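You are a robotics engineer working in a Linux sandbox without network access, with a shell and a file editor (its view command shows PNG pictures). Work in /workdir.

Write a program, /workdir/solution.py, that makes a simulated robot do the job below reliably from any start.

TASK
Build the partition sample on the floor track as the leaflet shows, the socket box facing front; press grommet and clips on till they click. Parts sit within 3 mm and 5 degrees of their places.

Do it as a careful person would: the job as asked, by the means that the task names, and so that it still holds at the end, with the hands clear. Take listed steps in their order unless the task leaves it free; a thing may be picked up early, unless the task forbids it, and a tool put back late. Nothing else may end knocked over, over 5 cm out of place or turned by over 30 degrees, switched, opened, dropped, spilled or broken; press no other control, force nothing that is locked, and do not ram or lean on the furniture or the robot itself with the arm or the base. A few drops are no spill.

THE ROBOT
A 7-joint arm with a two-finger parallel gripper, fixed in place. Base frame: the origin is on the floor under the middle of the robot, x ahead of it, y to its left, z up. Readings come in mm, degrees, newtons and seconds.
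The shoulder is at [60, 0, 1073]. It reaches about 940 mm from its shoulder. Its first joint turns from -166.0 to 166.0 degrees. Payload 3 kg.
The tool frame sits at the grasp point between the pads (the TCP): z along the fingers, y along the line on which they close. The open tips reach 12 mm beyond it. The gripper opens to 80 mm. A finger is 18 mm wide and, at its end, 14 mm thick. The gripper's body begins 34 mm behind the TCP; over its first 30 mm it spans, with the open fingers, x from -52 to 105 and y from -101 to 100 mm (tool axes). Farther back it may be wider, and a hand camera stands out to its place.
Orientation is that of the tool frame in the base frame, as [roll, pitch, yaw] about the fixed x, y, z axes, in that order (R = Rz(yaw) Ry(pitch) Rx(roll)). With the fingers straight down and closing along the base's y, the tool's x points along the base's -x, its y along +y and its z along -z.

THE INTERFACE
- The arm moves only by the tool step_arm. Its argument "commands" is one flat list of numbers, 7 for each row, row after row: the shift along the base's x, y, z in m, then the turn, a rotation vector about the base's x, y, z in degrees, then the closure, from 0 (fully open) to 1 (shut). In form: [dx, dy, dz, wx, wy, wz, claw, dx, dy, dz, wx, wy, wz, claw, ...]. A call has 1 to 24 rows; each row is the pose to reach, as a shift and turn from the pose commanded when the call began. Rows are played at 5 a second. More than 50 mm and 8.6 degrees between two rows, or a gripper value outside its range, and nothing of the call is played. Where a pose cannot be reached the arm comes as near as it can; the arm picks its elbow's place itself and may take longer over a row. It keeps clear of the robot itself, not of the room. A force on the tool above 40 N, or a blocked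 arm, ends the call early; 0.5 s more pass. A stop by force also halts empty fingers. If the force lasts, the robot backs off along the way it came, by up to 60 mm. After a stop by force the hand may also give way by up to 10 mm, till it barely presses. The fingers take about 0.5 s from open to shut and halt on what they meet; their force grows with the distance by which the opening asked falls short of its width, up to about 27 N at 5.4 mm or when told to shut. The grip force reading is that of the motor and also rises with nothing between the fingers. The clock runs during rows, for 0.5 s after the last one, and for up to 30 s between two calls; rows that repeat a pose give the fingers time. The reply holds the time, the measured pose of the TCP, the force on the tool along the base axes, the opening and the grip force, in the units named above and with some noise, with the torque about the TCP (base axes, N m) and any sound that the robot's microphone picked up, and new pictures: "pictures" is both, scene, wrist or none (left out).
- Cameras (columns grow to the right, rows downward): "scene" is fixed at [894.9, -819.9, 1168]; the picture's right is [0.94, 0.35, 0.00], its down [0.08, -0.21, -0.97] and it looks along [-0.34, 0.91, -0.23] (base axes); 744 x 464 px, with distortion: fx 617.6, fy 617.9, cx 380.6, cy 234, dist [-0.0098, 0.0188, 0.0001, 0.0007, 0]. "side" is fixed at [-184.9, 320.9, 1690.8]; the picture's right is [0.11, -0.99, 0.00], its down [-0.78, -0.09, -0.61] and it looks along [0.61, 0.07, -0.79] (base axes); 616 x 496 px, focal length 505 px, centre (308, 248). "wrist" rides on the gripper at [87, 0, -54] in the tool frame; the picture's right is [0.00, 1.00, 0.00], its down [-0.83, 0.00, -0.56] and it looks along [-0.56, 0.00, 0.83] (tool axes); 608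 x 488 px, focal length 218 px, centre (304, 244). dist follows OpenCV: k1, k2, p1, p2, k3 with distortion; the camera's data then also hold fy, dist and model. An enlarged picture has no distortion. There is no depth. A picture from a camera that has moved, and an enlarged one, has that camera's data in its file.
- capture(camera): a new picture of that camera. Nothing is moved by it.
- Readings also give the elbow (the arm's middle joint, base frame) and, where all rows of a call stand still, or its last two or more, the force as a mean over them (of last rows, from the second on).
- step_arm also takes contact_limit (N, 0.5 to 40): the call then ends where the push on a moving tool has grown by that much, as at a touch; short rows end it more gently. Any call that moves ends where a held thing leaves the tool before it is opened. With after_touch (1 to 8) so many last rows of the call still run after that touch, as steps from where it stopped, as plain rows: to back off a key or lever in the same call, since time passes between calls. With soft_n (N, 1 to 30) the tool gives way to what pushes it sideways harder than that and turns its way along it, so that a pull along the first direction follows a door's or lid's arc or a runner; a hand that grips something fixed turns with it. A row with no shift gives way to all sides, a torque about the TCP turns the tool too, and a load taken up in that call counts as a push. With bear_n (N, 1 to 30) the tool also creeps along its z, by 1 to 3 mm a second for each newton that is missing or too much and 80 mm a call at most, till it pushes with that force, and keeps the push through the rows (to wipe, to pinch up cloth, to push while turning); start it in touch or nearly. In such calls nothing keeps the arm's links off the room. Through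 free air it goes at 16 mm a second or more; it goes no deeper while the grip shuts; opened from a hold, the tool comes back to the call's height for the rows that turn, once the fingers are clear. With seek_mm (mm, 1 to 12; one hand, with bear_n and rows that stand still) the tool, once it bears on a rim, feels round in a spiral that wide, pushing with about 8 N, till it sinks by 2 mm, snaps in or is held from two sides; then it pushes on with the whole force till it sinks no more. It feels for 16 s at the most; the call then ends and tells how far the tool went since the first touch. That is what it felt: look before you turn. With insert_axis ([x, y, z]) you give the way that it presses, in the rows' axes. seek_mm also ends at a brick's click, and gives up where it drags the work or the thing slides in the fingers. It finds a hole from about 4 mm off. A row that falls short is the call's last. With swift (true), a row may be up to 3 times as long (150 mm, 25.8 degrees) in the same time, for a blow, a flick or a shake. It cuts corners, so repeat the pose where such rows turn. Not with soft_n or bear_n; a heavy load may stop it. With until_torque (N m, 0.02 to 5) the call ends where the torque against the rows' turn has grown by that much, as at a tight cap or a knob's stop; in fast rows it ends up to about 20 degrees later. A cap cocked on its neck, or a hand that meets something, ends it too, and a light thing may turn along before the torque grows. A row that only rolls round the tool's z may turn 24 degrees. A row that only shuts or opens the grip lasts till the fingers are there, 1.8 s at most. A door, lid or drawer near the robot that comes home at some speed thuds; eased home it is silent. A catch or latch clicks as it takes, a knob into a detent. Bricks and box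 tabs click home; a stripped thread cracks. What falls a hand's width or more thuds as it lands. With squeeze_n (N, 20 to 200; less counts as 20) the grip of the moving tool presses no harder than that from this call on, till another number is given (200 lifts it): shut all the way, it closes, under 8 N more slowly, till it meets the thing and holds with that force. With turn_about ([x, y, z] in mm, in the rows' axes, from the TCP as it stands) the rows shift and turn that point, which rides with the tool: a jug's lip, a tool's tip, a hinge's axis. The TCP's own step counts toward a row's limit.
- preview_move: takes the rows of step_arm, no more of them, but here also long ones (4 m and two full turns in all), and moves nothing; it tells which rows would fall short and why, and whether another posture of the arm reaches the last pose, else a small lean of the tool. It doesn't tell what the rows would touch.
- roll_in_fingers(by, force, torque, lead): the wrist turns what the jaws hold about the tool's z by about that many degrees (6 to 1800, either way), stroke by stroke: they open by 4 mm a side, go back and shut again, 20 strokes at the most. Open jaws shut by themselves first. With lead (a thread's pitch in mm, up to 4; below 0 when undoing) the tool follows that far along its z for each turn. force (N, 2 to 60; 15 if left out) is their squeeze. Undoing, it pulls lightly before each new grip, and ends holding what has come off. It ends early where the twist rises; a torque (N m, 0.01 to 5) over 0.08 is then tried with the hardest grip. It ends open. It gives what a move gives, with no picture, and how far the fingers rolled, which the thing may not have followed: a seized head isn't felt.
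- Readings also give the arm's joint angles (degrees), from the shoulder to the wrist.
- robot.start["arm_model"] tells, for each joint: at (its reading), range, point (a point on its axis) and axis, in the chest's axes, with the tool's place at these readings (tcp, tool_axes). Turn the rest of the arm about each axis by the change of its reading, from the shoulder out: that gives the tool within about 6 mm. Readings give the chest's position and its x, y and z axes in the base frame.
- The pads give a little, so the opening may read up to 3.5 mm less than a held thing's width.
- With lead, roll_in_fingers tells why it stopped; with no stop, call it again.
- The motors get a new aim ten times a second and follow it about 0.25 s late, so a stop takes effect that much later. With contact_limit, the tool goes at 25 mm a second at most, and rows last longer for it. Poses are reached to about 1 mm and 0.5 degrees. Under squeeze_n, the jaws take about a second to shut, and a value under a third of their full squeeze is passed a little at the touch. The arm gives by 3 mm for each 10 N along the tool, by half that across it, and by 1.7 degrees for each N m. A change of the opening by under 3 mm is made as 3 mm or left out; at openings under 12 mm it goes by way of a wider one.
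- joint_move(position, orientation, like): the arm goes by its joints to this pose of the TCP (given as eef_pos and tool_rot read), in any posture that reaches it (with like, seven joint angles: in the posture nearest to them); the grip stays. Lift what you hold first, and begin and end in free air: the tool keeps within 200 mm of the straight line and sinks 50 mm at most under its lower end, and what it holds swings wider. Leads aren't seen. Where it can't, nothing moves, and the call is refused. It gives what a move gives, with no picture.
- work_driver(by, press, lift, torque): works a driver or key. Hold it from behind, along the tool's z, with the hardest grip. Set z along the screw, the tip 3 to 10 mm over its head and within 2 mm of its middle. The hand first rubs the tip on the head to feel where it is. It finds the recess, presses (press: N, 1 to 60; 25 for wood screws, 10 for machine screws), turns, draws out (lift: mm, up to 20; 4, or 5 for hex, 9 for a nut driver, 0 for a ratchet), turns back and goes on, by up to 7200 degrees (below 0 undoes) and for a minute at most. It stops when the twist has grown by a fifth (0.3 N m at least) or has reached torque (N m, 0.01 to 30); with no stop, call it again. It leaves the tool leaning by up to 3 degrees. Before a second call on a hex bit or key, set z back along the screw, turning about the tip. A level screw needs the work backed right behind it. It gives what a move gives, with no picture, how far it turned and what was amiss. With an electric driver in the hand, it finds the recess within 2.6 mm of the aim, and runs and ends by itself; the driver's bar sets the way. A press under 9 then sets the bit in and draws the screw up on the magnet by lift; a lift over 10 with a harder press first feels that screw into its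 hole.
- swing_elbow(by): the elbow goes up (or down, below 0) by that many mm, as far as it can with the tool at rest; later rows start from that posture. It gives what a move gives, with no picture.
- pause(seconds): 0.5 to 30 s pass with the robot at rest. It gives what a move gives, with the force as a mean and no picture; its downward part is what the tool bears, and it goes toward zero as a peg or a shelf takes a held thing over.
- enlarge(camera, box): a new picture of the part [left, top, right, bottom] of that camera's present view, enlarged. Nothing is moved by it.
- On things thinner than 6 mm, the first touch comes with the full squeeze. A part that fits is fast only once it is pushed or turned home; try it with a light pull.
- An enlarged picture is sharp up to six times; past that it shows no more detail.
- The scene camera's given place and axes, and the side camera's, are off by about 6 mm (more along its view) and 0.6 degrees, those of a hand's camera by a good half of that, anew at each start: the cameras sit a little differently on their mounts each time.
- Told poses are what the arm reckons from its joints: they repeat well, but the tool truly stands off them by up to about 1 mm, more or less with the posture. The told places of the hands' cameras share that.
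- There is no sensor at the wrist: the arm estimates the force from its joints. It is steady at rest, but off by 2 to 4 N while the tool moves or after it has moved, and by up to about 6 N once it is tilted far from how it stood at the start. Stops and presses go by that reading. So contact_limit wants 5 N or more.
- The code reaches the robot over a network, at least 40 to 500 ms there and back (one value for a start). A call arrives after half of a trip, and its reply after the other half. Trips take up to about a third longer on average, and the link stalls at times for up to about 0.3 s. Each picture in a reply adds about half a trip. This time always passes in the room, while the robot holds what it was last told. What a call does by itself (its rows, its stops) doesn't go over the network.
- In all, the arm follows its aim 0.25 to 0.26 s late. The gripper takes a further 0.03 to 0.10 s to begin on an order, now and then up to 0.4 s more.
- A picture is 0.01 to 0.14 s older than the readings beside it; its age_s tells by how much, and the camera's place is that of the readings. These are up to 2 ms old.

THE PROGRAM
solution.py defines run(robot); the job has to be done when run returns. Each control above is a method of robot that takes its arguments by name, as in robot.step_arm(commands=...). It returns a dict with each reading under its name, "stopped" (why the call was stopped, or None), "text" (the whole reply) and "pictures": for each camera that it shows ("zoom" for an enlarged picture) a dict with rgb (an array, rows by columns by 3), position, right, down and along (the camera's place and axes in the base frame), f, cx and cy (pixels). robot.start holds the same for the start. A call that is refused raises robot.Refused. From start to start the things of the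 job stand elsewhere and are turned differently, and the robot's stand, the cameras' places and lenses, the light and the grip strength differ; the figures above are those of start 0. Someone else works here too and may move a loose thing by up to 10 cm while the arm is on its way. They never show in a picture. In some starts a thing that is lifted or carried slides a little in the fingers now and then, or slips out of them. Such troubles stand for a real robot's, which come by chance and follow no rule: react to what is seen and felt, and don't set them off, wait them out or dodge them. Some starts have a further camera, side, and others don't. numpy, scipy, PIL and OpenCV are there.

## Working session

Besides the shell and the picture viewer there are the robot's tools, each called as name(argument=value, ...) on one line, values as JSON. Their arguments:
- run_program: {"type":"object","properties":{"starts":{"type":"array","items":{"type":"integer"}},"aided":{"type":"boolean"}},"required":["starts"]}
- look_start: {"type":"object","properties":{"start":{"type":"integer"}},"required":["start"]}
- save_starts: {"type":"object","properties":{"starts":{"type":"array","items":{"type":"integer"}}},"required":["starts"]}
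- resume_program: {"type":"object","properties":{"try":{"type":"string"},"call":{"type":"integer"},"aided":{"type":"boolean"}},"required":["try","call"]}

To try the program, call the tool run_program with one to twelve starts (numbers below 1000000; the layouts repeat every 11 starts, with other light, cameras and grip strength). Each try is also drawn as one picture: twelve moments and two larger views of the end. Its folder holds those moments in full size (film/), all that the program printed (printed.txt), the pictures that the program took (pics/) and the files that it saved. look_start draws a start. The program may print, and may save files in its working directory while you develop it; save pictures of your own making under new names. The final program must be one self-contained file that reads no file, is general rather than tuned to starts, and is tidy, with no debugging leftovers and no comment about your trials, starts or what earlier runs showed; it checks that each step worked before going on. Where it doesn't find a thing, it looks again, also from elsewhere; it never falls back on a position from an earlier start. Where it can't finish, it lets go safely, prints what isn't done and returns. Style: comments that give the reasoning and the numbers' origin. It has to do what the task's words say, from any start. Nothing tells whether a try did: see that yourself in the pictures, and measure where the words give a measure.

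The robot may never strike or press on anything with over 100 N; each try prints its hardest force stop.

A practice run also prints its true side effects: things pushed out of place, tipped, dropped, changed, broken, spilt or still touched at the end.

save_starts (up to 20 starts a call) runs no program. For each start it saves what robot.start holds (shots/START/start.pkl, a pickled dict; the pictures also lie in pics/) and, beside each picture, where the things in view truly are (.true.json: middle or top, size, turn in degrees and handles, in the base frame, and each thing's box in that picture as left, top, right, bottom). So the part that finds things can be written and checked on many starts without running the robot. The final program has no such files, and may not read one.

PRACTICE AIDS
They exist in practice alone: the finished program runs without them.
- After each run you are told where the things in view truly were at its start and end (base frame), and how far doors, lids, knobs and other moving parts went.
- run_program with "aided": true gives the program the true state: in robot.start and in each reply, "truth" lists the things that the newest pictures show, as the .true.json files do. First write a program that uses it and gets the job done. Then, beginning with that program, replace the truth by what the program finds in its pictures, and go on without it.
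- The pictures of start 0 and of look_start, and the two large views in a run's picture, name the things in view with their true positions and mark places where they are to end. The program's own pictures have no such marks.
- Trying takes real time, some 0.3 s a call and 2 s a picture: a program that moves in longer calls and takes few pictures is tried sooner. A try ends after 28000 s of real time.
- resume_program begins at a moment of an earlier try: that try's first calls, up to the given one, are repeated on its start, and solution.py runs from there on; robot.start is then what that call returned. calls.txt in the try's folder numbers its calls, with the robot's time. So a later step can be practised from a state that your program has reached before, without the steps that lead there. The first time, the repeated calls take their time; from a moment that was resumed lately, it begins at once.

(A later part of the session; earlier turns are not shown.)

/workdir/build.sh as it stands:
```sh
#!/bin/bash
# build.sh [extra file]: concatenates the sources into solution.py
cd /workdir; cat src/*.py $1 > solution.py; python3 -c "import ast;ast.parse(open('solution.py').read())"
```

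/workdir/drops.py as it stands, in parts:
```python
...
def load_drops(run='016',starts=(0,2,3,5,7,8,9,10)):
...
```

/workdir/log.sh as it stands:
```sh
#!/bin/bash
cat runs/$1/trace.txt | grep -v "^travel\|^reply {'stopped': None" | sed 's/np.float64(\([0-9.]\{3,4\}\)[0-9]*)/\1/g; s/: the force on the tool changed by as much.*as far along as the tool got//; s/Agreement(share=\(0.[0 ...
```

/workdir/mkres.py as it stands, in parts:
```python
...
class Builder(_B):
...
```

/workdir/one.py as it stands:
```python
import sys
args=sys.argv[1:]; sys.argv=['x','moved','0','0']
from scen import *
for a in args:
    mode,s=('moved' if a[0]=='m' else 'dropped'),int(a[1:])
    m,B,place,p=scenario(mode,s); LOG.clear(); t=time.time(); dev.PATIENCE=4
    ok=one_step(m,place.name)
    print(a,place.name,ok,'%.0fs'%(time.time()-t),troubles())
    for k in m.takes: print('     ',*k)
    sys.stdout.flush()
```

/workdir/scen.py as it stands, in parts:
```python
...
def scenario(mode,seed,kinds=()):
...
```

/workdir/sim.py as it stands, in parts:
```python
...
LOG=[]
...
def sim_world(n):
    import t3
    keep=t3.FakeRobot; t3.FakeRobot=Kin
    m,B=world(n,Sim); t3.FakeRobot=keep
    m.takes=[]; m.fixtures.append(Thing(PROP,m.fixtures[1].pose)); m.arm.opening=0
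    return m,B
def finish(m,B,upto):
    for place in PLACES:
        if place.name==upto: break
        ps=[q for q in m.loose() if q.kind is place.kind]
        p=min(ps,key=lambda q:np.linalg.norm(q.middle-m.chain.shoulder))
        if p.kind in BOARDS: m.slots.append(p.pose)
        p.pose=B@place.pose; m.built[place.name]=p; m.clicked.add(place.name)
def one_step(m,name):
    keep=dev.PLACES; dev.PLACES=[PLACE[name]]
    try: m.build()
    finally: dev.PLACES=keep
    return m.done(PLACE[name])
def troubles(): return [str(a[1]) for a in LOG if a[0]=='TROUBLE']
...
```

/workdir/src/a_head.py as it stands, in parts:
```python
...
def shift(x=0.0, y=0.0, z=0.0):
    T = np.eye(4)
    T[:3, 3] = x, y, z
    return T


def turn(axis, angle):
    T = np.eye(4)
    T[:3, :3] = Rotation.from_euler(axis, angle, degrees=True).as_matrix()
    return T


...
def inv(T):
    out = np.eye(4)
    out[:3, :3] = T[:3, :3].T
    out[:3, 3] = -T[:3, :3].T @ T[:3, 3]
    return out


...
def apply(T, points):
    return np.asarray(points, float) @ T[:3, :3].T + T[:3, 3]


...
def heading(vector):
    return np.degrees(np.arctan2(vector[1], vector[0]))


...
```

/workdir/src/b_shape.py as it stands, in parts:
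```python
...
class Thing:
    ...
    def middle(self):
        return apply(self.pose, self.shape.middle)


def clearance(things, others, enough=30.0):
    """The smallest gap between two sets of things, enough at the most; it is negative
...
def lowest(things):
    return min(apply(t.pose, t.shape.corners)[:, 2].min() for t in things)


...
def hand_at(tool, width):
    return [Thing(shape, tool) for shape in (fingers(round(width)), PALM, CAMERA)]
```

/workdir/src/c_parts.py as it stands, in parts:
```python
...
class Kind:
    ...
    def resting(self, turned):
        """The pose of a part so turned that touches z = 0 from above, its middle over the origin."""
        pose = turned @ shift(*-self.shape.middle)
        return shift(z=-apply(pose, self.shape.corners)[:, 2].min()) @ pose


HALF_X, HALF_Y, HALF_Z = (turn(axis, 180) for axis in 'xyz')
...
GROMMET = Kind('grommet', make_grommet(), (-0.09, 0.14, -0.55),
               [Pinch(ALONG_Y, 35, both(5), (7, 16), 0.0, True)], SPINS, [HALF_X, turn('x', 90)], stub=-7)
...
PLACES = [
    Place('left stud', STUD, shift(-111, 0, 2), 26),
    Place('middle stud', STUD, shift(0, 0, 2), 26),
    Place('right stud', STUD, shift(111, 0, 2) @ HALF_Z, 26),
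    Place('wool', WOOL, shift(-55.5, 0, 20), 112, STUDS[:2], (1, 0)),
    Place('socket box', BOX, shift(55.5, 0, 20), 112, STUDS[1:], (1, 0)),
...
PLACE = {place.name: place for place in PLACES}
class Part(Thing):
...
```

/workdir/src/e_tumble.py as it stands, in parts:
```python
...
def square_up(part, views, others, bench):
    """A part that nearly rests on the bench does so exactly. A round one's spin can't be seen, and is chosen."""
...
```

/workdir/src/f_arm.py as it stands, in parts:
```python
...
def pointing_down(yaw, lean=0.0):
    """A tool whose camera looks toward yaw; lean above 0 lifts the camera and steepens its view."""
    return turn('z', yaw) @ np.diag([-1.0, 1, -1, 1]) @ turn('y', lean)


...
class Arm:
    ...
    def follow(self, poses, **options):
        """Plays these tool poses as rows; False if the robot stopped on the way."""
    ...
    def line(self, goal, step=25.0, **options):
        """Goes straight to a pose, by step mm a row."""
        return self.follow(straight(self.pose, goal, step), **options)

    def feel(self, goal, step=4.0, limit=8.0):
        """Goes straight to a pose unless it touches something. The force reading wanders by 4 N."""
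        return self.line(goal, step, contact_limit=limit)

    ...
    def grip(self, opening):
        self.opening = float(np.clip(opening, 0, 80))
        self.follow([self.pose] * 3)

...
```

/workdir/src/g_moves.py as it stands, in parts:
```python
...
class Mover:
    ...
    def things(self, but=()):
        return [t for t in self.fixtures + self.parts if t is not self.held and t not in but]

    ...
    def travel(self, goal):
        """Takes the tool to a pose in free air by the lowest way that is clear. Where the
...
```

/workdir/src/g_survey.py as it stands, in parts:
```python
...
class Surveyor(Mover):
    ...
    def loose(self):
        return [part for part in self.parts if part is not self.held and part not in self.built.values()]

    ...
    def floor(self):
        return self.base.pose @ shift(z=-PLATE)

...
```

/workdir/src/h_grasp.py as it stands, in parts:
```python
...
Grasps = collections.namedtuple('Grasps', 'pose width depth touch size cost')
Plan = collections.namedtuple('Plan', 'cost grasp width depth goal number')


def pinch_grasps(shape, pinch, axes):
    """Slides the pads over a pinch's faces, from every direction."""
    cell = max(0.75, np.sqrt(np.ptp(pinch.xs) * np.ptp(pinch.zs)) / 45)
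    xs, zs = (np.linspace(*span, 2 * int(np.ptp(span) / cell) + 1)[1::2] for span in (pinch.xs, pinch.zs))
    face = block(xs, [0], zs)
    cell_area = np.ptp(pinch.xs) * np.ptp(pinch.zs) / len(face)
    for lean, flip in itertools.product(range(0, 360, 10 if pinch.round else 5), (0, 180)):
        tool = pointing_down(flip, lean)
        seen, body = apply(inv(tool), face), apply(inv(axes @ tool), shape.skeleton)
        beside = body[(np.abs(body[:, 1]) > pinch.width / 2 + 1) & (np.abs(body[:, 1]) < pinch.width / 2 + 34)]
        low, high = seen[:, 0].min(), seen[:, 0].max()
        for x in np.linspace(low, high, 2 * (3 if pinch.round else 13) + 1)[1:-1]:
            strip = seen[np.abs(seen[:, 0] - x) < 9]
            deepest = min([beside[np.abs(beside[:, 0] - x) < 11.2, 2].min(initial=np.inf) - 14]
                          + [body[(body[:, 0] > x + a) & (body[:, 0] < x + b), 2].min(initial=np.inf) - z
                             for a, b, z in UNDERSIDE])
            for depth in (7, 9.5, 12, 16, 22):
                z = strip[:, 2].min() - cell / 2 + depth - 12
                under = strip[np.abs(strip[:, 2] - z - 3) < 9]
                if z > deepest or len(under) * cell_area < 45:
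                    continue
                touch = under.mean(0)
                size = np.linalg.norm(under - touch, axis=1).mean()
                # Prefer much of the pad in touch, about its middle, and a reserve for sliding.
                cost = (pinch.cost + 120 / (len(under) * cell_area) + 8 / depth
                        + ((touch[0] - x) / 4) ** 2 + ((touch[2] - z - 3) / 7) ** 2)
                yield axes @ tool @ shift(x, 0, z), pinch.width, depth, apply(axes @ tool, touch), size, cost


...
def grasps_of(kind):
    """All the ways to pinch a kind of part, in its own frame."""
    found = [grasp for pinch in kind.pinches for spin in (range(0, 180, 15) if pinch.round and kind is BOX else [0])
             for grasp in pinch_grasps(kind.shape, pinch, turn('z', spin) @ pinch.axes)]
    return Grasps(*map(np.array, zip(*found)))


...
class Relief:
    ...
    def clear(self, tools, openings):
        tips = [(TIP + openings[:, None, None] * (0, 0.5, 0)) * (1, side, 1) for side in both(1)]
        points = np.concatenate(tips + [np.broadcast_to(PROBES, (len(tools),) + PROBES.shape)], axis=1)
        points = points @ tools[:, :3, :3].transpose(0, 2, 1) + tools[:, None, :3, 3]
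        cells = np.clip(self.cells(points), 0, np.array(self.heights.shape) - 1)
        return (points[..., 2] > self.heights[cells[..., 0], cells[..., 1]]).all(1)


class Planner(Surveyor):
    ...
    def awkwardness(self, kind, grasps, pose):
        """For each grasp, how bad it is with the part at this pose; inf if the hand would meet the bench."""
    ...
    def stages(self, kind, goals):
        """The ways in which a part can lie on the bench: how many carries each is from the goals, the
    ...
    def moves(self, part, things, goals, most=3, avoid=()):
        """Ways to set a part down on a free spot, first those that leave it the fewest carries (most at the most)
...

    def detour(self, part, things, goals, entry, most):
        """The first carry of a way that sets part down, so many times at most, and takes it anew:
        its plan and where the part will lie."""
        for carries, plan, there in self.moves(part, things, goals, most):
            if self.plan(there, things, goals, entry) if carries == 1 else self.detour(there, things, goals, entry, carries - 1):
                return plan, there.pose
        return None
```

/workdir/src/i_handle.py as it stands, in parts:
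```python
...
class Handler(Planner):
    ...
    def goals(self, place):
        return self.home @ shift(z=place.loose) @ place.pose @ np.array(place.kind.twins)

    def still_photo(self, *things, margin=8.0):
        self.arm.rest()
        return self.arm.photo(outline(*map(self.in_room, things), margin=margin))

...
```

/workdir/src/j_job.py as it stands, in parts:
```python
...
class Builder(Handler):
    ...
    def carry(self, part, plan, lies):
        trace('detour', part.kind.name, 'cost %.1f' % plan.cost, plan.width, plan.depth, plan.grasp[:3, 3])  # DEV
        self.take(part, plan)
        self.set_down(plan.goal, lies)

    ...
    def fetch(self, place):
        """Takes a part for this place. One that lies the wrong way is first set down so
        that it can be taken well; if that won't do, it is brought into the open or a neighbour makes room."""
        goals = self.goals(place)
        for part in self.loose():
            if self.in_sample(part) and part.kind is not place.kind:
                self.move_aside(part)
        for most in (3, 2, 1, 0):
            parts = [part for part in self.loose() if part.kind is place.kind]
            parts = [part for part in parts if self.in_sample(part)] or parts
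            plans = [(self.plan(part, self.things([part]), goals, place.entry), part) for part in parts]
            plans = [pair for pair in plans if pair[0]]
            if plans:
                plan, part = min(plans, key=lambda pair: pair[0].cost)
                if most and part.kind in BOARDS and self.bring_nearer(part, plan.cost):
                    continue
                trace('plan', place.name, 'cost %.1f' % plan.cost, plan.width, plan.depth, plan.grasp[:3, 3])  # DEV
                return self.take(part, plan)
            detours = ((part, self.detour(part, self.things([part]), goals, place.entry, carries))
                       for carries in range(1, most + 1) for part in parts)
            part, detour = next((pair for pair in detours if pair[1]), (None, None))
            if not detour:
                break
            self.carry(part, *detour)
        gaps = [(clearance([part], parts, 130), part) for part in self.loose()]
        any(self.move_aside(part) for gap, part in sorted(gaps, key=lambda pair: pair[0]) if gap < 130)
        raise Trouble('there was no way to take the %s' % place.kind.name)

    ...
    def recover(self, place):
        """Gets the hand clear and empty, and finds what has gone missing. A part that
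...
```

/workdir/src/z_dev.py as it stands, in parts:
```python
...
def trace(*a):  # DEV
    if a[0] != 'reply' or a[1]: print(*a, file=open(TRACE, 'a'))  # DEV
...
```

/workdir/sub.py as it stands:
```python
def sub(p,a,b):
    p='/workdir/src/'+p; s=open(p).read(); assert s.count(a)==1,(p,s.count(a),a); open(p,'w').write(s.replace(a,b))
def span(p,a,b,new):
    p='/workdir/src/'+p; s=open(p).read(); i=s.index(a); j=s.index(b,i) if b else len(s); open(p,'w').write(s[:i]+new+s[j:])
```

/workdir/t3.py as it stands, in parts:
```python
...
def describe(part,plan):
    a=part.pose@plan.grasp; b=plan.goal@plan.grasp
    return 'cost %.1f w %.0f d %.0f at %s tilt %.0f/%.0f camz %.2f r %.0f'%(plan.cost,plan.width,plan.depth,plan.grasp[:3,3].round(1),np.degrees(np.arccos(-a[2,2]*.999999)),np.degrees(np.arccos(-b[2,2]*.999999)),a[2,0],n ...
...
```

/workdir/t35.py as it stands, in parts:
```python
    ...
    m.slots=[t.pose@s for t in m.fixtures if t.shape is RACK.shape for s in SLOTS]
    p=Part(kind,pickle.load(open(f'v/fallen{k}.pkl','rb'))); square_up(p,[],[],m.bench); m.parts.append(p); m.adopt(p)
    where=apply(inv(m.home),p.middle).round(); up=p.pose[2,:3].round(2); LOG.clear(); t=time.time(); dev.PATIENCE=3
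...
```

```bash
cd /workdir && python3 - <<'E'
from sub import *
span('h_grasp.py','    def detour(',None,'''    def detour(self, part, things, goals, entry, most):
        """The first carry of a way that sets part down, so many times at most, and takes it anew."""
        best = None
        for carries, plan, there in self.moves(part, things, goals, most):
            after = self.plan(there, things, goals, entry) if carries == 1 else self.detour(there, things, goals, entry, carries - 1)
            if after and (not best or max(plan.cost, after.cost) < best.cost):
                best = Detour(max(plan.cost, after.cost), plan, there.pose)
                if after.cost < AWKWARD:
                    break
        return best


''')
sub('h_grasp.py','''goal number')
''','''goal number')
Detour = collections.namedtuple('Detour', 'cost plan lies')
AWKWARD = 18.0           # a little over the cost of a quarter turn, with the hand at 45 degrees at both ends
''')
sub('j_job.py','self.carry(part, *detour)','self.carry(part, detour.plan, detour.lies)')
E
cat > t46.py <<'E'
from sim import *
n=int(sys.argv[1]); m,B=sim_world(n); finish(m,B,'grommet'); p=[q for q in m.loose() if q.kind is GROMMET][0]; P=p.pose
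G=grasps_of(GROMMET); print(len(G.pose)); goals=m.goals(PLACE['grommet'])
print([(c,r[2,:3].round(1)) for c,r,_ in m.stages(GROMMET,goals)])
lean=np.degrees(np.arctan2(G.pose[:,0,2],-G.pose[:,2,2])).round()
for name,rest in [('up',np.eye(4)),('down',HALF_X)]+[('side%d'%a,turn('y',a)) for a in (90,78,102)]:
    a=m.awkwardness(GROMMET,G,m.floor()@GROMMET.resting(rest)); ok=a<np.inf
    print(name,sorted({(int(l),int(np.sign(g[1,1]))) for l,g in zip(lean[ok],G.pose[ok]) if l>=0}))
E
python3 -u t46.py 0
```

```text
1800
[(1, array([0., 0., 1.])), (2, array([-1., -0.,  0.])), (2, array([1., 0., 0.]))]
up [(0, -1), (0, 1), (10, -1), (10, 1), (20, -1), (20, 1), (30, -1), (30, 1), (40, -1), (50, -1)]
down [(160, -1), (160, 1), (170, -1), (170, 1), (180, -1)]
side90 [(40, 1), (50, 1), (60, -1), (60, 1), (70, -1), (70, 1), (80, -1), (80, 1), (90, -1), (90, 1), (100, -1), (100, 1), (110, -1), (110, 1), (120, -1), (120, 1), (130, -1), (140, -1)]
side78 [(20, 1), (30, 1), (40, 1), (50, -1), (50, 1), (60, -1), (60, 1), (70, -1), (70, 1), (80, -1), (80, 1), (90, -1), (90, 1), (100, -1), (100, 1), (110, -1), (110, 1), (120, -1), (130, -1)]
side102 [(50, 1), (60, 1), (70, -1), (70, 1), (80, -1), (80, 1), (90, -1), (90, 1), (100, -1), (100, 1), (110, -1), (110, 1), (120, -1), (120, 1), (130, -1), (130, 1), (140, -1), (150, -1), (160, -1)]
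```

```bash
cd /workdir && cat >> t46.py <<'E'
A={name:m.awkwardness(GROMMET,G,m.floor()@GROMMET.resting(rest)) for name,rest in [('down',HALF_X)]+[(a,turn('y',s*a)) for a in (102,108) for s in (1,)]}
for i in np.flatnonzero((np.abs(lean)>=140)&(np.abs(lean)<=160)&(lean>0)&(G.pose[:,1,1]<0)):
    print(lean[i],G.pose[i,:3,3].round(1),G.depth[i],'%.1f'%G.cost[i],[round(a[i],1) for a in A.values()])
E
python3 -u t46.py 0 | tail -n +8 | awk '{print}' | grep -v "inf), np.float64(inf), np.float64(inf" | sed 's/np.float64//g' | head -40
```

```text
140.0 [-4.2  0.   0. ] 7.0 5.5 [(inf), (2.5), (1.8)]
140.0 [-2.6  0.   2. ] 9.5 4.0 [(inf), (2.5), (1.8)]
140.0 [-1.   0.   3.9] 12.0 3.3 [(inf), (2.5), (1.8)]
140.0 [ 1.6 -0.   6.9] 16.0 2.8 [(inf), (2.9), (2.1)]
140.0 [-5.8  0.   1.4] 7.0 4.7 [(inf), (2.5), (1.8)]
140.0 [-4.2  0.   3.3] 9.5 3.3 [(inf), (2.5), (1.8)]
140.0 [-2.6  0.   5.2] 12.0 2.5 [(inf), (2.5), (1.8)]
140.0 [-0.   0.   8.3] 16.0 2.1 [(inf), (2.6), (1.8)]
140.0 [-7.4  0.   2.7] 7.0 4.4 [(inf), (2.5), (1.8)]
140.0 [-5.8  0.   4.6] 9.5 3.0 [(inf), (2.5), (1.8)]
140.0 [-4.2  0.   6.5] 12.0 2.3 [(inf), (2.5), (1.8)]
140.0 [-1.6  0.   9.6] 16.0 1.8 [(inf), (2.5), (1.8)]
140.0 [-9.  0.  4.] 7.0 4.6 [(inf), (2.5), (1.8)]
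140.0 [-7.4  0.   5.9] 9.5 3.2 [(inf), (2.5), (1.8)]
140.0 [-5.8  0.   7.8] 12.0 2.5 [(inf), (2.5), (1.8)]
140.0 [-3.2  0.  10.9] 16.0 2.1 [(inf), (2.5), (1.8)]
140.0 [ 0.7 -0.  15.5] 22.0 2.9 [(inf), (3.2), (inf)]
140.0 [-10.6   0.    5.3] 7.0 5.3 [(inf), (2.5), (1.8)]
140.0 [-8.9  0.   7.3] 9.5 3.9 [(inf), (2.5), (1.8)]
140.0 [-7.3  0.   9.2] 12.0 3.3 [(inf), (2.5), (1.8)]
140.0 [-4.8  0.  12.2] 16.0 2.8 [(inf), (2.5), (1.8)]
140.0 [-0.9  0.  16.8] 22.0 3.7 [(inf), (2.9), (2.3)]
150.0 [-2.1  0.  -0.3] 7.0 5.2 [(inf), (3.8), (3.0)]
150.0 [-0.9  0.   1.9] 9.5 3.9 [(inf), (3.9), (3.0)]
150.0 [ 0.4 -0.   4.1] 12.0 3.2 [(inf), (3.9), (3.0)]
150.0 [ 2.4 -0.   7.5] 16.0 2.8 [(inf), (4.4), (3.5)]
150.0 [-3.9  0.   0.7] 7.0 4.5 [(inf), (3.8), (3.0)]
150.0 [-2.6  0.   2.9] 9.5 3.2 [(inf), (3.9), (3.0)]
150.0 [-1.4  0.   5.1] 12.0 2.5 [(inf), (3.9), (3.0)]
150.0 [ 0.6 -0.   8.5] 16.0 2.1 [(inf), (4.0), (3.2)]
150.0 [-5.6  0.   1.8] 7.0 4.2 [(inf), (3.8), (3.0)]
150.0 [-4.4  0.   3.9] 9.5 2.9 [(inf), (3.9), (3.0)]
150.0 [-3.1  0.   6.1] 12.0 2.2 [(inf), (3.9), (3.0)]
150.0 [-1.1  0.   9.5] 16.0 1.8 [(inf), (3.9), (3.0)]
150.0 [-7.4  0.   2.8] 7.0 4.5 [(inf), (3.8), (3.0)]
150.0 [-6.1  0.   4.9] 9.5 3.1 [(inf), (3.9), (3.0)]
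150.0 [-4.9  0.   7.1] 12.0 2.5 [(inf), (3.9), (3.0)]
150.0 [-2.9  0.  10.6] 16.0 2.1 [(inf), (3.9), (3.0)]
150.0 [ 0.1 -0.  15.8] 22.0 3.0 [(inf), (4.3), (3.6)]
150.0 [-9.1  0.   3.8] 7.0 5.2 [(inf), (3.8), (3.0)]
```

```bash
cd /workdir && python3 - <<'E'
from sub import *
sub('h_grasp.py','''        for x in np.linspace(low, high, 2 * (3 if pinch.round else 13) + 1)[1:-1]:
''','''        # A round part touches along a line, so a pad's corner can hold it.
        for x in np.linspace(low - 2, high + 2, 9) if pinch.round else np.linspace(low, high, 27)[1:-1]:
''')
E
python3 -u t46.py 0 | head -4;  python3 -u one.py d228
```

```text
2920
[(1, array([-1., -0.,  0.])), (1, array([1., 0., 0.])), (1, array([0., 0., 1.]))]
up [(0, -1), (0, 1), (10, -1), (10, 1), (20, -1), (20, 1), (30, -1), (30, 1), (40, -1), (50, -1)]
down [(160, -1), (160, 1), (170, -1), (170, 1), (180, -1)]
d228 grommet False 15s ['there was no way to take the grommet', 'there was no way to take the grommet', 'there was no way to take the grommet', 'there was no way to take the grommet']Traceback (most recent call last):
  File "/workdir/t46.py", line 8, in <module>
    print(name,sorted({(int(l),int(np.sign(g[1,1]))) for l,g in zip(lean[ok],G.pose[ok]) if l>=0}))
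    ~~~~~^^^^^^^^^^^^^^^^^^^^^^^^^^^^^^^^^^^^^^^^^^^^^^^^^^^^^^^^^^^^^^^^^^^^^^^^^^^^^^^^^^^^^^^^^^
BrokenPipeError: [Errno 32] Broken pipe
```

```bash
cd /workdir && python3 - <<'E'
from sub import *
sub('h_grasp.py','''            for depth in (7, 9.5, 12, 16, 22):
''','''            for depth in (5,) * pinch.round + (7, 9.5, 12, 16, 22):
''')
sub('h_grasp.py','''len(under) * cell_area < 45:''','''len(under) * cell_area < (30 if pinch.round else 45):''')
E
python3 -u t46.py 0 2>&1| head -4;  python3 -u one.py d228
```

```text
3560
[(1, array([-1., -0.,  0.])), (1, array([1., 0., 0.])), (1, array([0., 0., 1.])), (2, array([ 0.,  0., -1.]))]
up [(0, -1), (0, 1), (10, -1), (10, 1), (20, -1), (20, 1), (30, -1), (30, 1), (40, -1), (50, -1)]
down [(140, 1), (150, -1), (150, 1), (160, -1), (160, 1), (170, -1), (170, 1), (180, -1)]
d228 grommet False 24s ['there was no way to take the grommet', 'there was no way to take the grommet', 'there was no way to take the grommet', 'there was no way to take the grommet']
```

```bash
cd /workdir && cat > t47.py <<'E'
import sys
args=sys.argv[1:]; sys.argv=['x','moved','0','0']
from scen import *
m,B,place,p=scenario('dropped',228); print(p.kind.name,apply(inv(B),p.middle),p.pose[2,:3],clearance([p],m.things([p]),99),np.hypot(*(p.middle-m.chain.shoulder)[:2]))
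goals=m.goals(place); things=m.things([p])
for c,plan,there in m.moves(p,things,goals):
    after=m.plan(there,things,goals,7); print(c,describe(p,plan),there.pose[2,:3],after and describe(there,after))
for n in (0,2,7):
    m,B=sim_world(n); finish(m,B,'grommet'); p=[q for q in m.loose() if q.kind is GROMMET][0]; P=p.pose
    for name,rest in (('back',HALF_X),('side',turn('x',90))):
        p.pose=shift(*P[:2,3],m.bench)@turn('z',heading(P[:3,0]))@GROMMET.resting(rest); square_up(p,[],[],m.bench); m.takes.clear(); LOG.clear(); m.built.pop('grommet',None); t=time.time(); dev.PATIENCE=3
        ok=one_step(m,'grommet'); print(n,name,ok,'%.0fs'%(time.time()-t),troubles())
        for k in m.takes: print('     ',*k)
E
python3 -u t47.py
```

```text
grommet [ 32.44 108.48  -0.5 ] [ 0. -1.  0.] 17.360472448258065 713.9668787783293
0 back True 13s []
      grommet cost 16.8 w 35 d 5 at [-2.7  1.6 -2. ] tilt 30/48 camz -0.50 r 452
      grommet cost 15.4 w 35 d 10 at [-0.9  0.5 22.3] tilt 50/40 camz 0.77 r 542
0 side True 17s []
      grommet cost 4.0 w 35 d 16 at [ 1.6 -0.  11.8] tilt 10/2 camz 0.17 r 456
      grommet cost 15.6 w 35 d 7 at [ 5.8 -0.  21.6] tilt 50/40 camz 0.77 r 530
2 back True 10s []
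      grommet cost 16.4 w 35 d 5 at [-3.1  0.  -2. ] tilt 30/48 camz -0.50 r 703
      grommet cost 15.8 w 35 d 10 at [-3.  0. 22.] tilt 40/50 camz 0.64 r 602
2 side True 7s []
      grommet cost 3.0 w 35 d 16 at [ 1.  -0.  11.5] tilt 0/0 camz -0.00 r 699
      grommet cost 15.5 w 35 d 10 at [ 3. -0. 22.] tilt 40/50 camz 0.64 r 613
7 back True 11s []
      grommet cost 16.2 w 35 d 5 at [ 3.1 -0.  -2. ] tilt 30/48 camz -0.50 r 526
      grommet cost 17.6 w 35 d 10 at [ 4.8 -0.  21.1] tilt 30/60 camz -0.50 r 521
7 side True 3s []
      grommet cost 14.9 w 35 d 10 at [ 1.1 -0.  22.3] tilt 50/40 camz 0.77 r 537
```

```bash
cd /workdir && cat > x_fric.py <<'E'
def run(robot):
    b=Builder(robot); arm=b.arm; b.recover(PLACES[0]); board=b.parts[-1]
    H=b.home
    def force(): return (inv(H)[:3,:3]@arm.rest()).round(1)
    def truth(): return [(apply(inv(H),t['centre']).round(1),t['tilt'],t['yaw']) for t in robot.capture(camera='wrist')['truth'] if 'green' in t['name']]
    trace('board',apply(inv(H),board.middle),(inv(H)@board.pose)[:3,:3])
    # frame at the middle of the pivot edge, y toward the free edge, z up
    y=board.pose[:3,2]*np.sign(-board.pose[:3,2]@H[:3,1]); F=shift(*board.middle[:2],b.bench)@turn('z',heading(y)-90)@shift(y=-67)
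    def tool(th,inward,lean,h=8):
        c=F@shift(y=-inward)@turn('x',th)@shift(0,134,h)
        R=turn('z',heading(F[:3,0]))@pointing_down(-90,lean)
        return shift(*c[:3,3])@R@shift(-9,0,-12)
    lean=-20; t=tool(0,-6,lean); trace('axes',inv(F)[:3,:3]@t[:3,2],inv(F)[:3,:3]@t[:3,0],apply(inv(F)@t,[(9,0,12),(-9,0,12)]))
    arm.grip(80); b.travel(shift(z=40)@tool(0,-6,lean)); arm.feel(tool(0,-6,lean)); f0=force(); trace('ready',truth(),lowest(hand_at(arm.pose,80))-b.bench)
    arm.follow([tool(0,i,lean) for i in (-3,0,3,6)]+[tool(th,6+th,lean) for th in np.linspace(1,15,15)]); trace('lifted',force()-f0,truth())
    b.still_photo(board)
    arm.line(shift(z=40)@shift(*y*10)@arm.pose,5)
E
python3 mkres.py 2 x_fric.py
```

```text
try 016_start0 call 423
```

resume_program(try="016_start0", call=423, aided=true)

```text
start 0: the program crashed; ended at 774 s after 23 calls; force stops 0; side effects: none; picture: runs/025_start0/film.png
truly, at the start (base frame, mm): steel stud middle [417.0, 690.0, 805.0], turned 171.0 degrees; steel stud middle [304.0, 725.0, 805.0], turned -120.0 degrees; steel stud middle [109.0, 526.0, 805.0], turned -143.0 degrees; wool slab middle [785.0, 283.0, 793.0], turned -178.0 degrees; blue socket box middle [700.0, 51.0, 782.0], turned 100.0 degrees; head track middle [248.0, 383.0, 757.0], turned -51.0 degrees; white conduit middle [598.0, 173.0, 793.0], turned -135.0 degrees; green plasterboard middle [186.0, 646.0, 815.0], turned -45.0 degrees; pink plasterboard middle [231.0, 691.0, 815.0], turned -45.0 degrees; black grommet middle [476.0, 179.0, 748.0], turned 158.0 degrees; orange clip middle [380.0, 161.0, 751.0], turned -118.0 degrees; orange clip middle [580.0, 382.0, 751.0], turned 36.0 degrees
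truly, at the end (base frame, mm): steel stud middle [489.0, 332.0, 825.0], turned 135.0 degrees; steel stud middle [331.0, 489.0, 825.0], turned -45.0 degrees; steel stud middle [410.0, 410.0, 825.0], turned -45.0 degrees; wool slab middle [372.0, 449.0, 831.0], turned -45.0 degrees; blue socket box middle [450.0, 371.0, 820.0], turned -45.0 degrees; head track middle [410.0, 410.0, 882.0], turned -45.0 degrees; white conduit middle [633.0, 322.0, 750.0], turned -42.0 degrees; green plasterboard middle [200.0, 317.0, 746.0], turned -48.0 degrees; pink plasterboard middle [231.0, 691.0, 815.0], turned -45.0 degrees; black grommet middle [477.0, 179.0, 748.0], turned 158.0 degrees; orange clip middle [380.0, 161.0, 751.0], turned -118.0 degrees; orange clip middle [580.0, 382.0, 751.0], turned 36.0 degrees
Traceback (most recent call last):
  File "solution.py", line 2523, in run
    arm.grip(80); b.travel(shift(z=40)@tool(0,-6,lean)); arm.feel(tool(0,-6,lean)); f0=force(); trace('ready',truth(),lowest(hand_at(arm.pose,80))-b.bench)
                  ~~~~~~~~^^^^^^^^^^^^^^^^^^^^^^^^^^^^^
  File "solution.py", line 1466, in travel
    raise Trouble('there is no way to a pose')
<run_path>.Trouble: there is no way to a pose
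```

```bash
cd /workdir && ./log.sh 025_start0 200 | tail -8
```

```text
reply {'out of reach, approached as far as the arm can': 'row 1'}
examine green board 0.82 [ -82.17 -214.77 -11.64] up [-0. -1. -0.01] low -0.4 [5, 6]
found green board [200.73 317.02 746.94] -47.987231059478276 [-0. -1. -0.01]
board [ -82.17 -214.77 -11.64] [[ 1. -0. 0.05]
 [-0.05 -0.01 1. ]
 [-0. -1. -0.01]]
axes [-0. -0.34 -0.94] [ 0. 0.94 -0.34] [[ 0. 140. 8. ]
 [ 0. 123.09 14.16]]
```

```bash
cd /workdir && cat > t48.py <<'E'
from drops import *
import matplotlib; matplotlib.use('Agg'); import matplotlib.pyplot as plt
D=list(load_drops()); fig,ax=plt.subplots(2,3,figsize=(17,9))
for a,k in zip(ax.ravel(),(2,3,15,26,27)):
    d=D[k]; p=Part(d['kind'],pickle.load(open(f'v/fallen{k}.pkl','rb'))); H=inv(d['home']); sh=apply(H,(60,0,1073))
    print(k,d['n'],d['name'],apply(H,p.middle),'up',p.pose[2,:3],'top toward',(H@p.pose)[:3,2],'low',lowest([p])-d['bench'],'shoulder',sh)
    for t in d['things']+[p]:
        for s in t.shape.solids:
            q=apply(H@t.pose,s)[:,:2]; h=cv2.convexHull(q.astype(np.float32))[:,0]; a.fill(h[:,0],h[:,1],alpha=.3,color='r' if t is p else 'b')
    a.add_patch(plt.Circle(sh[:2],105,color='k',alpha=.3)); a.set_aspect('equal'); a.set_xlim(-550,450); a.set_ylim(-500,350); a.set_title(f"{k} {d['name']}"); a.axhline(-245)
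plt.tight_layout(); plt.savefig('v/a.png',dpi=70)
E
python3 t48.py
```

```text
Traceback (most recent call last):
  File "/workdir/t48.py", line 2, in <module>
    import matplotlib; matplotlib.use('Agg'); import matplotlib.pyplot as plt
    ^^^^^^^^^^^^^^^^^
ModuleNotFoundError: No module named 'matplotlib'
```

View /workdir/v/a.png

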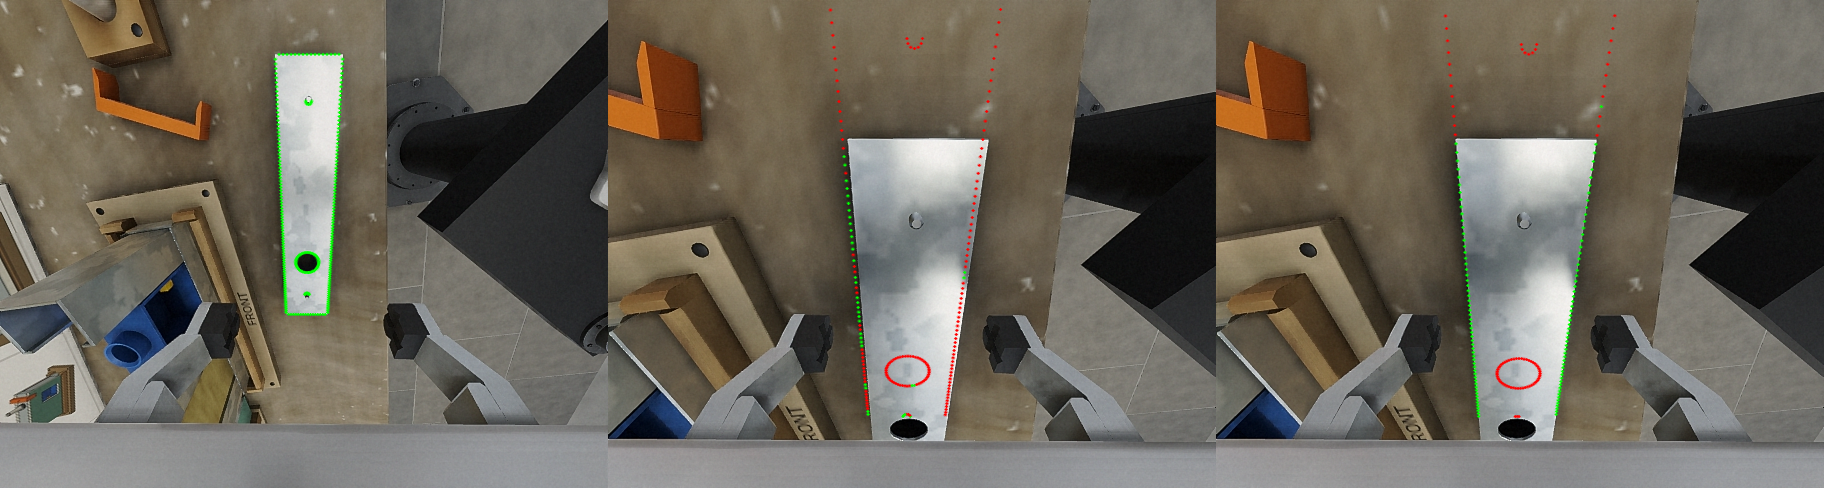

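```bash
cd /workdir && cat > planview.py <<'E'
import numpy as np,cv2
def planview(things,red,home,title,apply,inv,k=.5):
    H=inv(home); im=np.full((int(850*k),int(1000*k),3),255,np.uint8); px=lambda q:np.c_[(q[:,0]+550)*k,(350-q[:,1])*k].astype(np.int32)
    for t in list(things)+list(red):
        for s in t.shape.solids:
            cv2.polylines(im,[cv2.convexHull(px(apply(H@t.pose,s)))],True,(0,0,255) if t in red else (150,80,0),1)
    cv2.circle(im,tuple(int(x) for x in px(apply(H,[(60,0,1073)]))[0]),int(105*k),(0,0,0)); cv2.line(im,(0,int(595*k)),(2000,int(595*k)),(150,150,150)); cv2.putText(im,title,(3,14),0,.5,(0,0,0))
    return im
def sheet(ims,n=3):
    while len(ims)%n: ims.append(ims[0]*0+255)
    cv2.imwrite('/workdir/v/a.png',np.vstack([np.hstack(ims[k:k+n]) for k in range(0,len(ims),n)]))
E
cat > t48.py <<'E'
from drops import *
from planview import *
D=list(load_drops()); ims=[]
for k in (2,3,15,26,27):
    d=D[k]; p=Part(d['kind'],pickle.load(open(f'v/fallen{k}.pkl','rb'))); H=inv(d['home']); sh=apply(H,(60,0,1073))
    print(k,d['n'],d['name'],apply(H,p.middle),'up',p.pose[2,:3],'top toward',(H@p.pose)[:3,2],'low %.1f'%(lowest([p])-d['bench']),'shoulder',sh)
    ims.append(planview(d['things'],[p],d['home'],f"{k} {d['name']}",apply,inv))
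sheet(ims)
E
python3 t48.py
```

```text
2 0 green board [ -82.42 -214.65  -11.85] up [ 0.   -1.   -0.01] top toward [ 0.05  1.   -0.01] low -0.9 shoulder [  42.44 -538.45  314.44]
3 0 pink board [ -7.48 140.18   2.35] up [-0.03 -0.99  0.15] top toward [ 0.16 -0.98  0.15] low 0.9 shoulder [  42.44 -538.45  314.44]
15 5 green board [-263.37  -76.45   11.78] up [ 0.05  0.97 -0.24] top toward [-0.07 -0.97 -0.25] low 0.9 shoulder [  -8.47 -587.37  314.51]
26 8 green board [-265.6   -67.28   18.78] up [ 0.04  1.   -0.09] top toward [-0.06 -0.99 -0.09] low 19.8 shoulder [ 192.25 -587.13  314.88]
27 8 pink board [-296.35  145.04    5.16] up [ 0.   -0.97  0.25] top toward [-0.04 -0.97  0.25] low 0.2 shoulder [ 192.25 -587.13  314.88]
```

View /workdir/v/a.png

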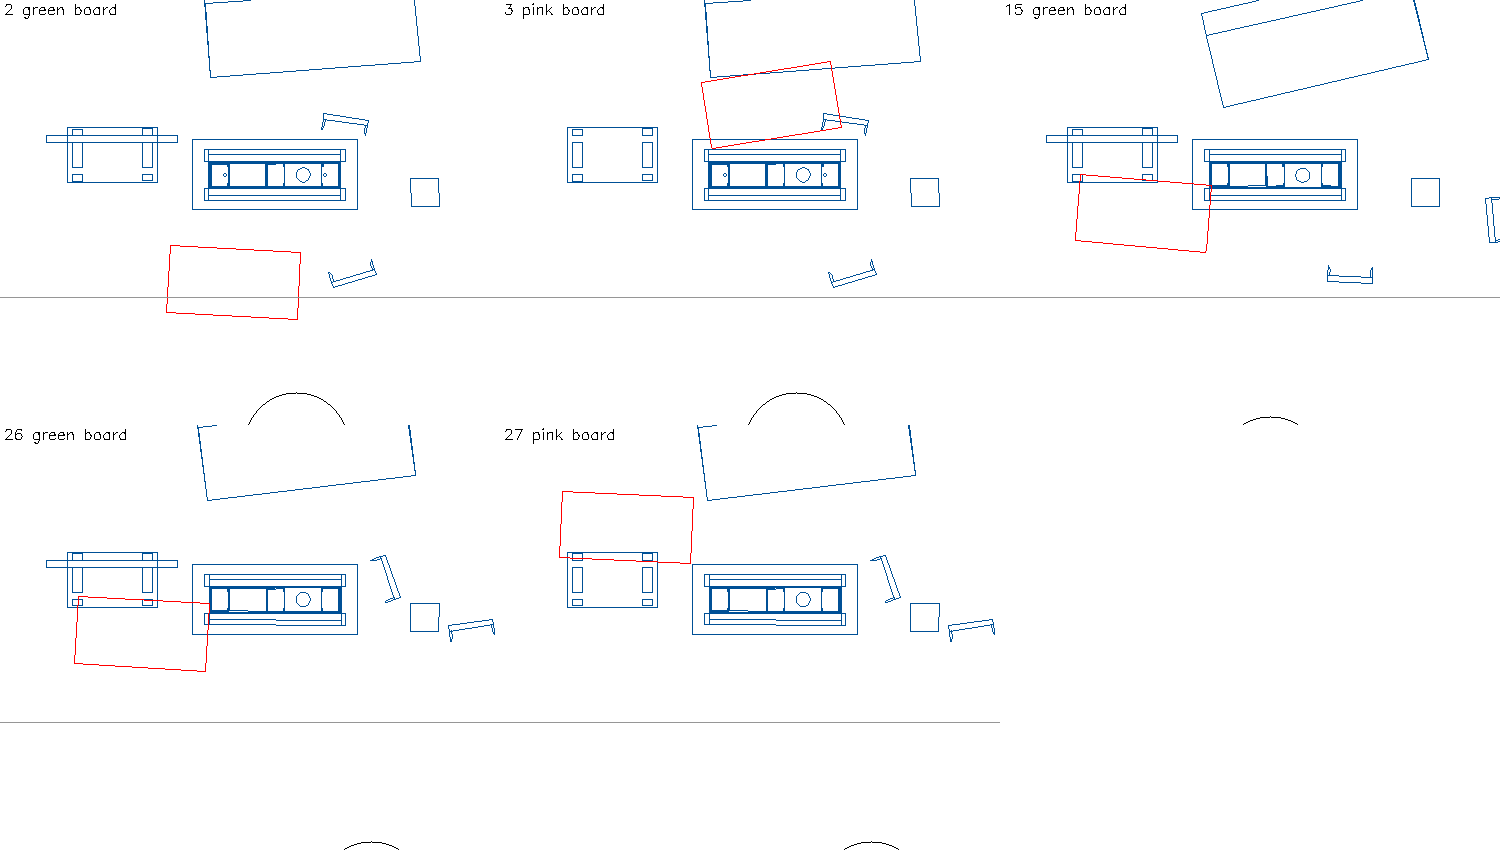

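```bash
cd /workdir && cat > x_fric.py <<'E'
def run(robot):
    b=Builder(robot); arm=b.arm; b.recover(PLACES[0]); board=b.parts[-1]
    H=b.home
    def force(): return (inv(H)[:3,:3]@arm.rest()).round(1)
    def truth(): return [(apply(inv(H),t['centre']).round(1),t['tilt'],t['yaw']) for t in robot.capture(camera='wrist')['truth'] if 'green' in t['name']]
    # frame at the middle of the pivot edge, y toward the free edge, z up
    y=board.pose[:3,2]*np.sign(-board.pose[:3,2]@H[:3,1]); F=shift(*board.middle[:2],b.bench)@turn('z',heading(y)-90)@shift(y=-67)
    def tool(th,inward,lean,h=4):
        c=F@shift(y=-inward)@turn('x',th)@shift(0,134,h)
        R=turn('z',heading(F[:3,0]))@pointing_down(-90,lean)
        return shift(*c[:3,3])@R@shift(-9,0,-12)
    lean=5; t=tool(0,-6,lean); trace('axes',inv(F)[:3,:3]@t[:3,2],inv(F)[:3,:3]@t[:3,0],apply(inv(F)@t,[(9,0,12),(-9,0,12)]))
    arm.grip(80); b.travel(shift(z=40)@tool(0,-6,lean)); arm.feel(tool(0,-6,lean)); f0=force(); trace('ready',truth(),lowest(hand_at(arm.pose,80))-b.bench)
    arm.follow([tool(0,i,lean) for i in range(-3,31,3)]); trace('pushed',force()-f0,truth())
    arm.follow([tool(th,30+1.2*th,lean) for th in np.linspace(.5,12,24)]); trace('lifted',force()-f0,truth())
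    b.still_photo(board)
    arm.line(shift(z=40)@shift(*y*10)@arm.pose,5); trace('end',truth())
E
python3 mkres.py 2 x_fric.py
```

```text
try 016_start0 call 423
```

resume_program(try="016_start0", call=423, aided=true)

```text
start 0: the program crashed; ended at 774 s after 23 calls; force stops 0; side effects: none; picture: runs/026_start0/film.png
truly, at the start (base frame, mm): steel stud middle [417.0, 690.0, 805.0], turned 171.0 degrees; steel stud middle [304.0, 725.0, 805.0], turned -120.0 degrees; steel stud middle [109.0, 526.0, 805.0], turned -143.0 degrees; wool slab middle [785.0, 283.0, 793.0], turned -178.0 degrees; blue socket box middle [700.0, 51.0, 782.0], turned 100.0 degrees; head track middle [248.0, 383.0, 757.0], turned -51.0 degrees; white conduit middle [598.0, 173.0, 793.0], turned -135.0 degrees; green plasterboard middle [186.0, 646.0, 815.0], turned -45.0 degrees; pink plasterboard middle [231.0, 691.0, 815.0], turned -45.0 degrees; black grommet middle [476.0, 179.0, 748.0], turned 158.0 degrees; orange clip middle [380.0, 161.0, 751.0], turned -118.0 degrees; orange clip middle [580.0, 382.0, 751.0], turned 36.0 degrees
truly, at the end (base frame, mm): steel stud middle [489.0, 332.0, 825.0], turned 135.0 degrees; steel stud middle [331.0, 489.0, 825.0], turned -45.0 degrees; steel stud middle [410.0, 410.0, 825.0], turned -45.0 degrees; wool slab middle [372.0, 449.0, 831.0], turned -45.0 degrees; blue socket box middle [450.0, 371.0, 820.0], turned -45.0 degrees; head track middle [410.0, 410.0, 882.0], turned -45.0 degrees; white conduit middle [633.0, 322.0, 750.0], turned -42.0 degrees; green plasterboard middle [200.0, 317.0, 746.0], turned -48.0 degrees; pink plasterboard middle [231.0, 691.0, 815.0], turned -45.0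 degrees; black grommet middle [477.0, 179.0, 748.0], turned 158.0 degrees; orange clip middle [380.0, 161.0, 751.0], turned -118.0 degrees; orange clip middle [580.0, 382.0, 751.0], turned 36.0 degrees
Traceback (most recent call last):
  File "solution.py", line 2522, in run
    arm.grip(80); b.travel(shift(z=40)@tool(0,-6,lean)); arm.feel(tool(0,-6,lean)); f0=force(); trace('ready',truth(),lowest(hand_at(arm.pose,80))-b.bench)
                  ~~~~~~~~^^^^^^^^^^^^^^^^^^^^^^^^^^^^^
  File "solution.py", line 1466, in travel
    raise Trouble('there is no way to a pose')
<run_path>.Trouble: there is no way to a pose
```

```bash
cd /workdir && ./log.sh 026_start0 200 | tail -8
```

```text
reply {'out of reach, approached as far as the arm can': 'row 1'}
hunt green board 0.12 [539.52 551.94 815.64] like 0.11
fallen green board [(0.81, 6, -1, array([201., 317., 747.])), (0.81, 6, -1, array([201., 317., 747.])), (0.81, 6, -1, array([201., 317., 747.])), (0.21, -5, 18, array([382., 389., 826.])), (0.24, 0, 2
reply {'out of reach, approached as far as the arm can': 'row 1'}
examine green board 0.83 [ -82.1 -214.6 -11.47] up [ 0. -1. -0.01] low -0.2 [5, 6]
found green board [200.9 317.09 747.1 ] -47.9821988675633 [ 0. -1. -0.01]
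axes [-0. 0.09 -1. ] [-0. 1. 0.09] [[ -0. 140. 4. ]
 [ 0. 122.07 2.43]]
```

```bash
cd /workdir && ./build.sh && wc -l solution.py src/*.py && ls && cat build.sh
```

```text
  2490 solution.py
    84 src/a_head.py
   185 src/b_shape.py
   219 src/c_parts.py
   218 src/d_view.py
   249 src/e_find.py
   196 src/e_tumble.py
   189 src/f_arm.py
   155 src/g_moves.py
   205 src/g_survey.py
   244 src/h_grasp.py
   348 src/i_handle.py
   172 src/j_job.py
    26 src/z_dev.py
  4980 total
base0.py
build.sh
cal0.pkl
cal1.pkl
cal10.pkl
dev.py
drops.py
e1.py
fmt.py
good_014.py
good_017.py
good_020.py
good_024.py
hand_view.py
log.sh
m5.py
meas0.py
meas1.py
meas2.py
meas3.py
meas4.py
mkres.py
mont.py
old_handle.py
one.py
pics
planview.py
runs
scen.py
shots
sim.py
solution.py
src
st.py
start0
states.pkl
sub.py
t1.py
t10.py
t11.py
t12.py
t13.py
t14.py
t15.py
t16.py
t17.py
t18.py
t19.py
t2.py
t20.py
t21.py
t22.py
t23.py
t24.py
t25.py
t26.py
t27.py
t28.py
t29.py
t3.py
t30.py
t31.py
t32.py
t33.py
t34.py
t35.py
t36.py
t4.py
t40.py
t41.py
t42.py
t43.py
t44.py
t45.py
t46.py
t47.py
t48.py
t5.py
t6.py
t7.py
t8.py
t9.py
t_ik.py
v
why.py
why2.py
x_drop.py
x_fric.py
x_job.py
x_res.py
x_survey.py
#!/bin/bash
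# build.sh [extra file]: concatenates the sources into solution.py
cd /workdir; cat src/*.py $1 > solution.py; python3 -c "import ast;ast.parse(open('solution.py').read())"
```

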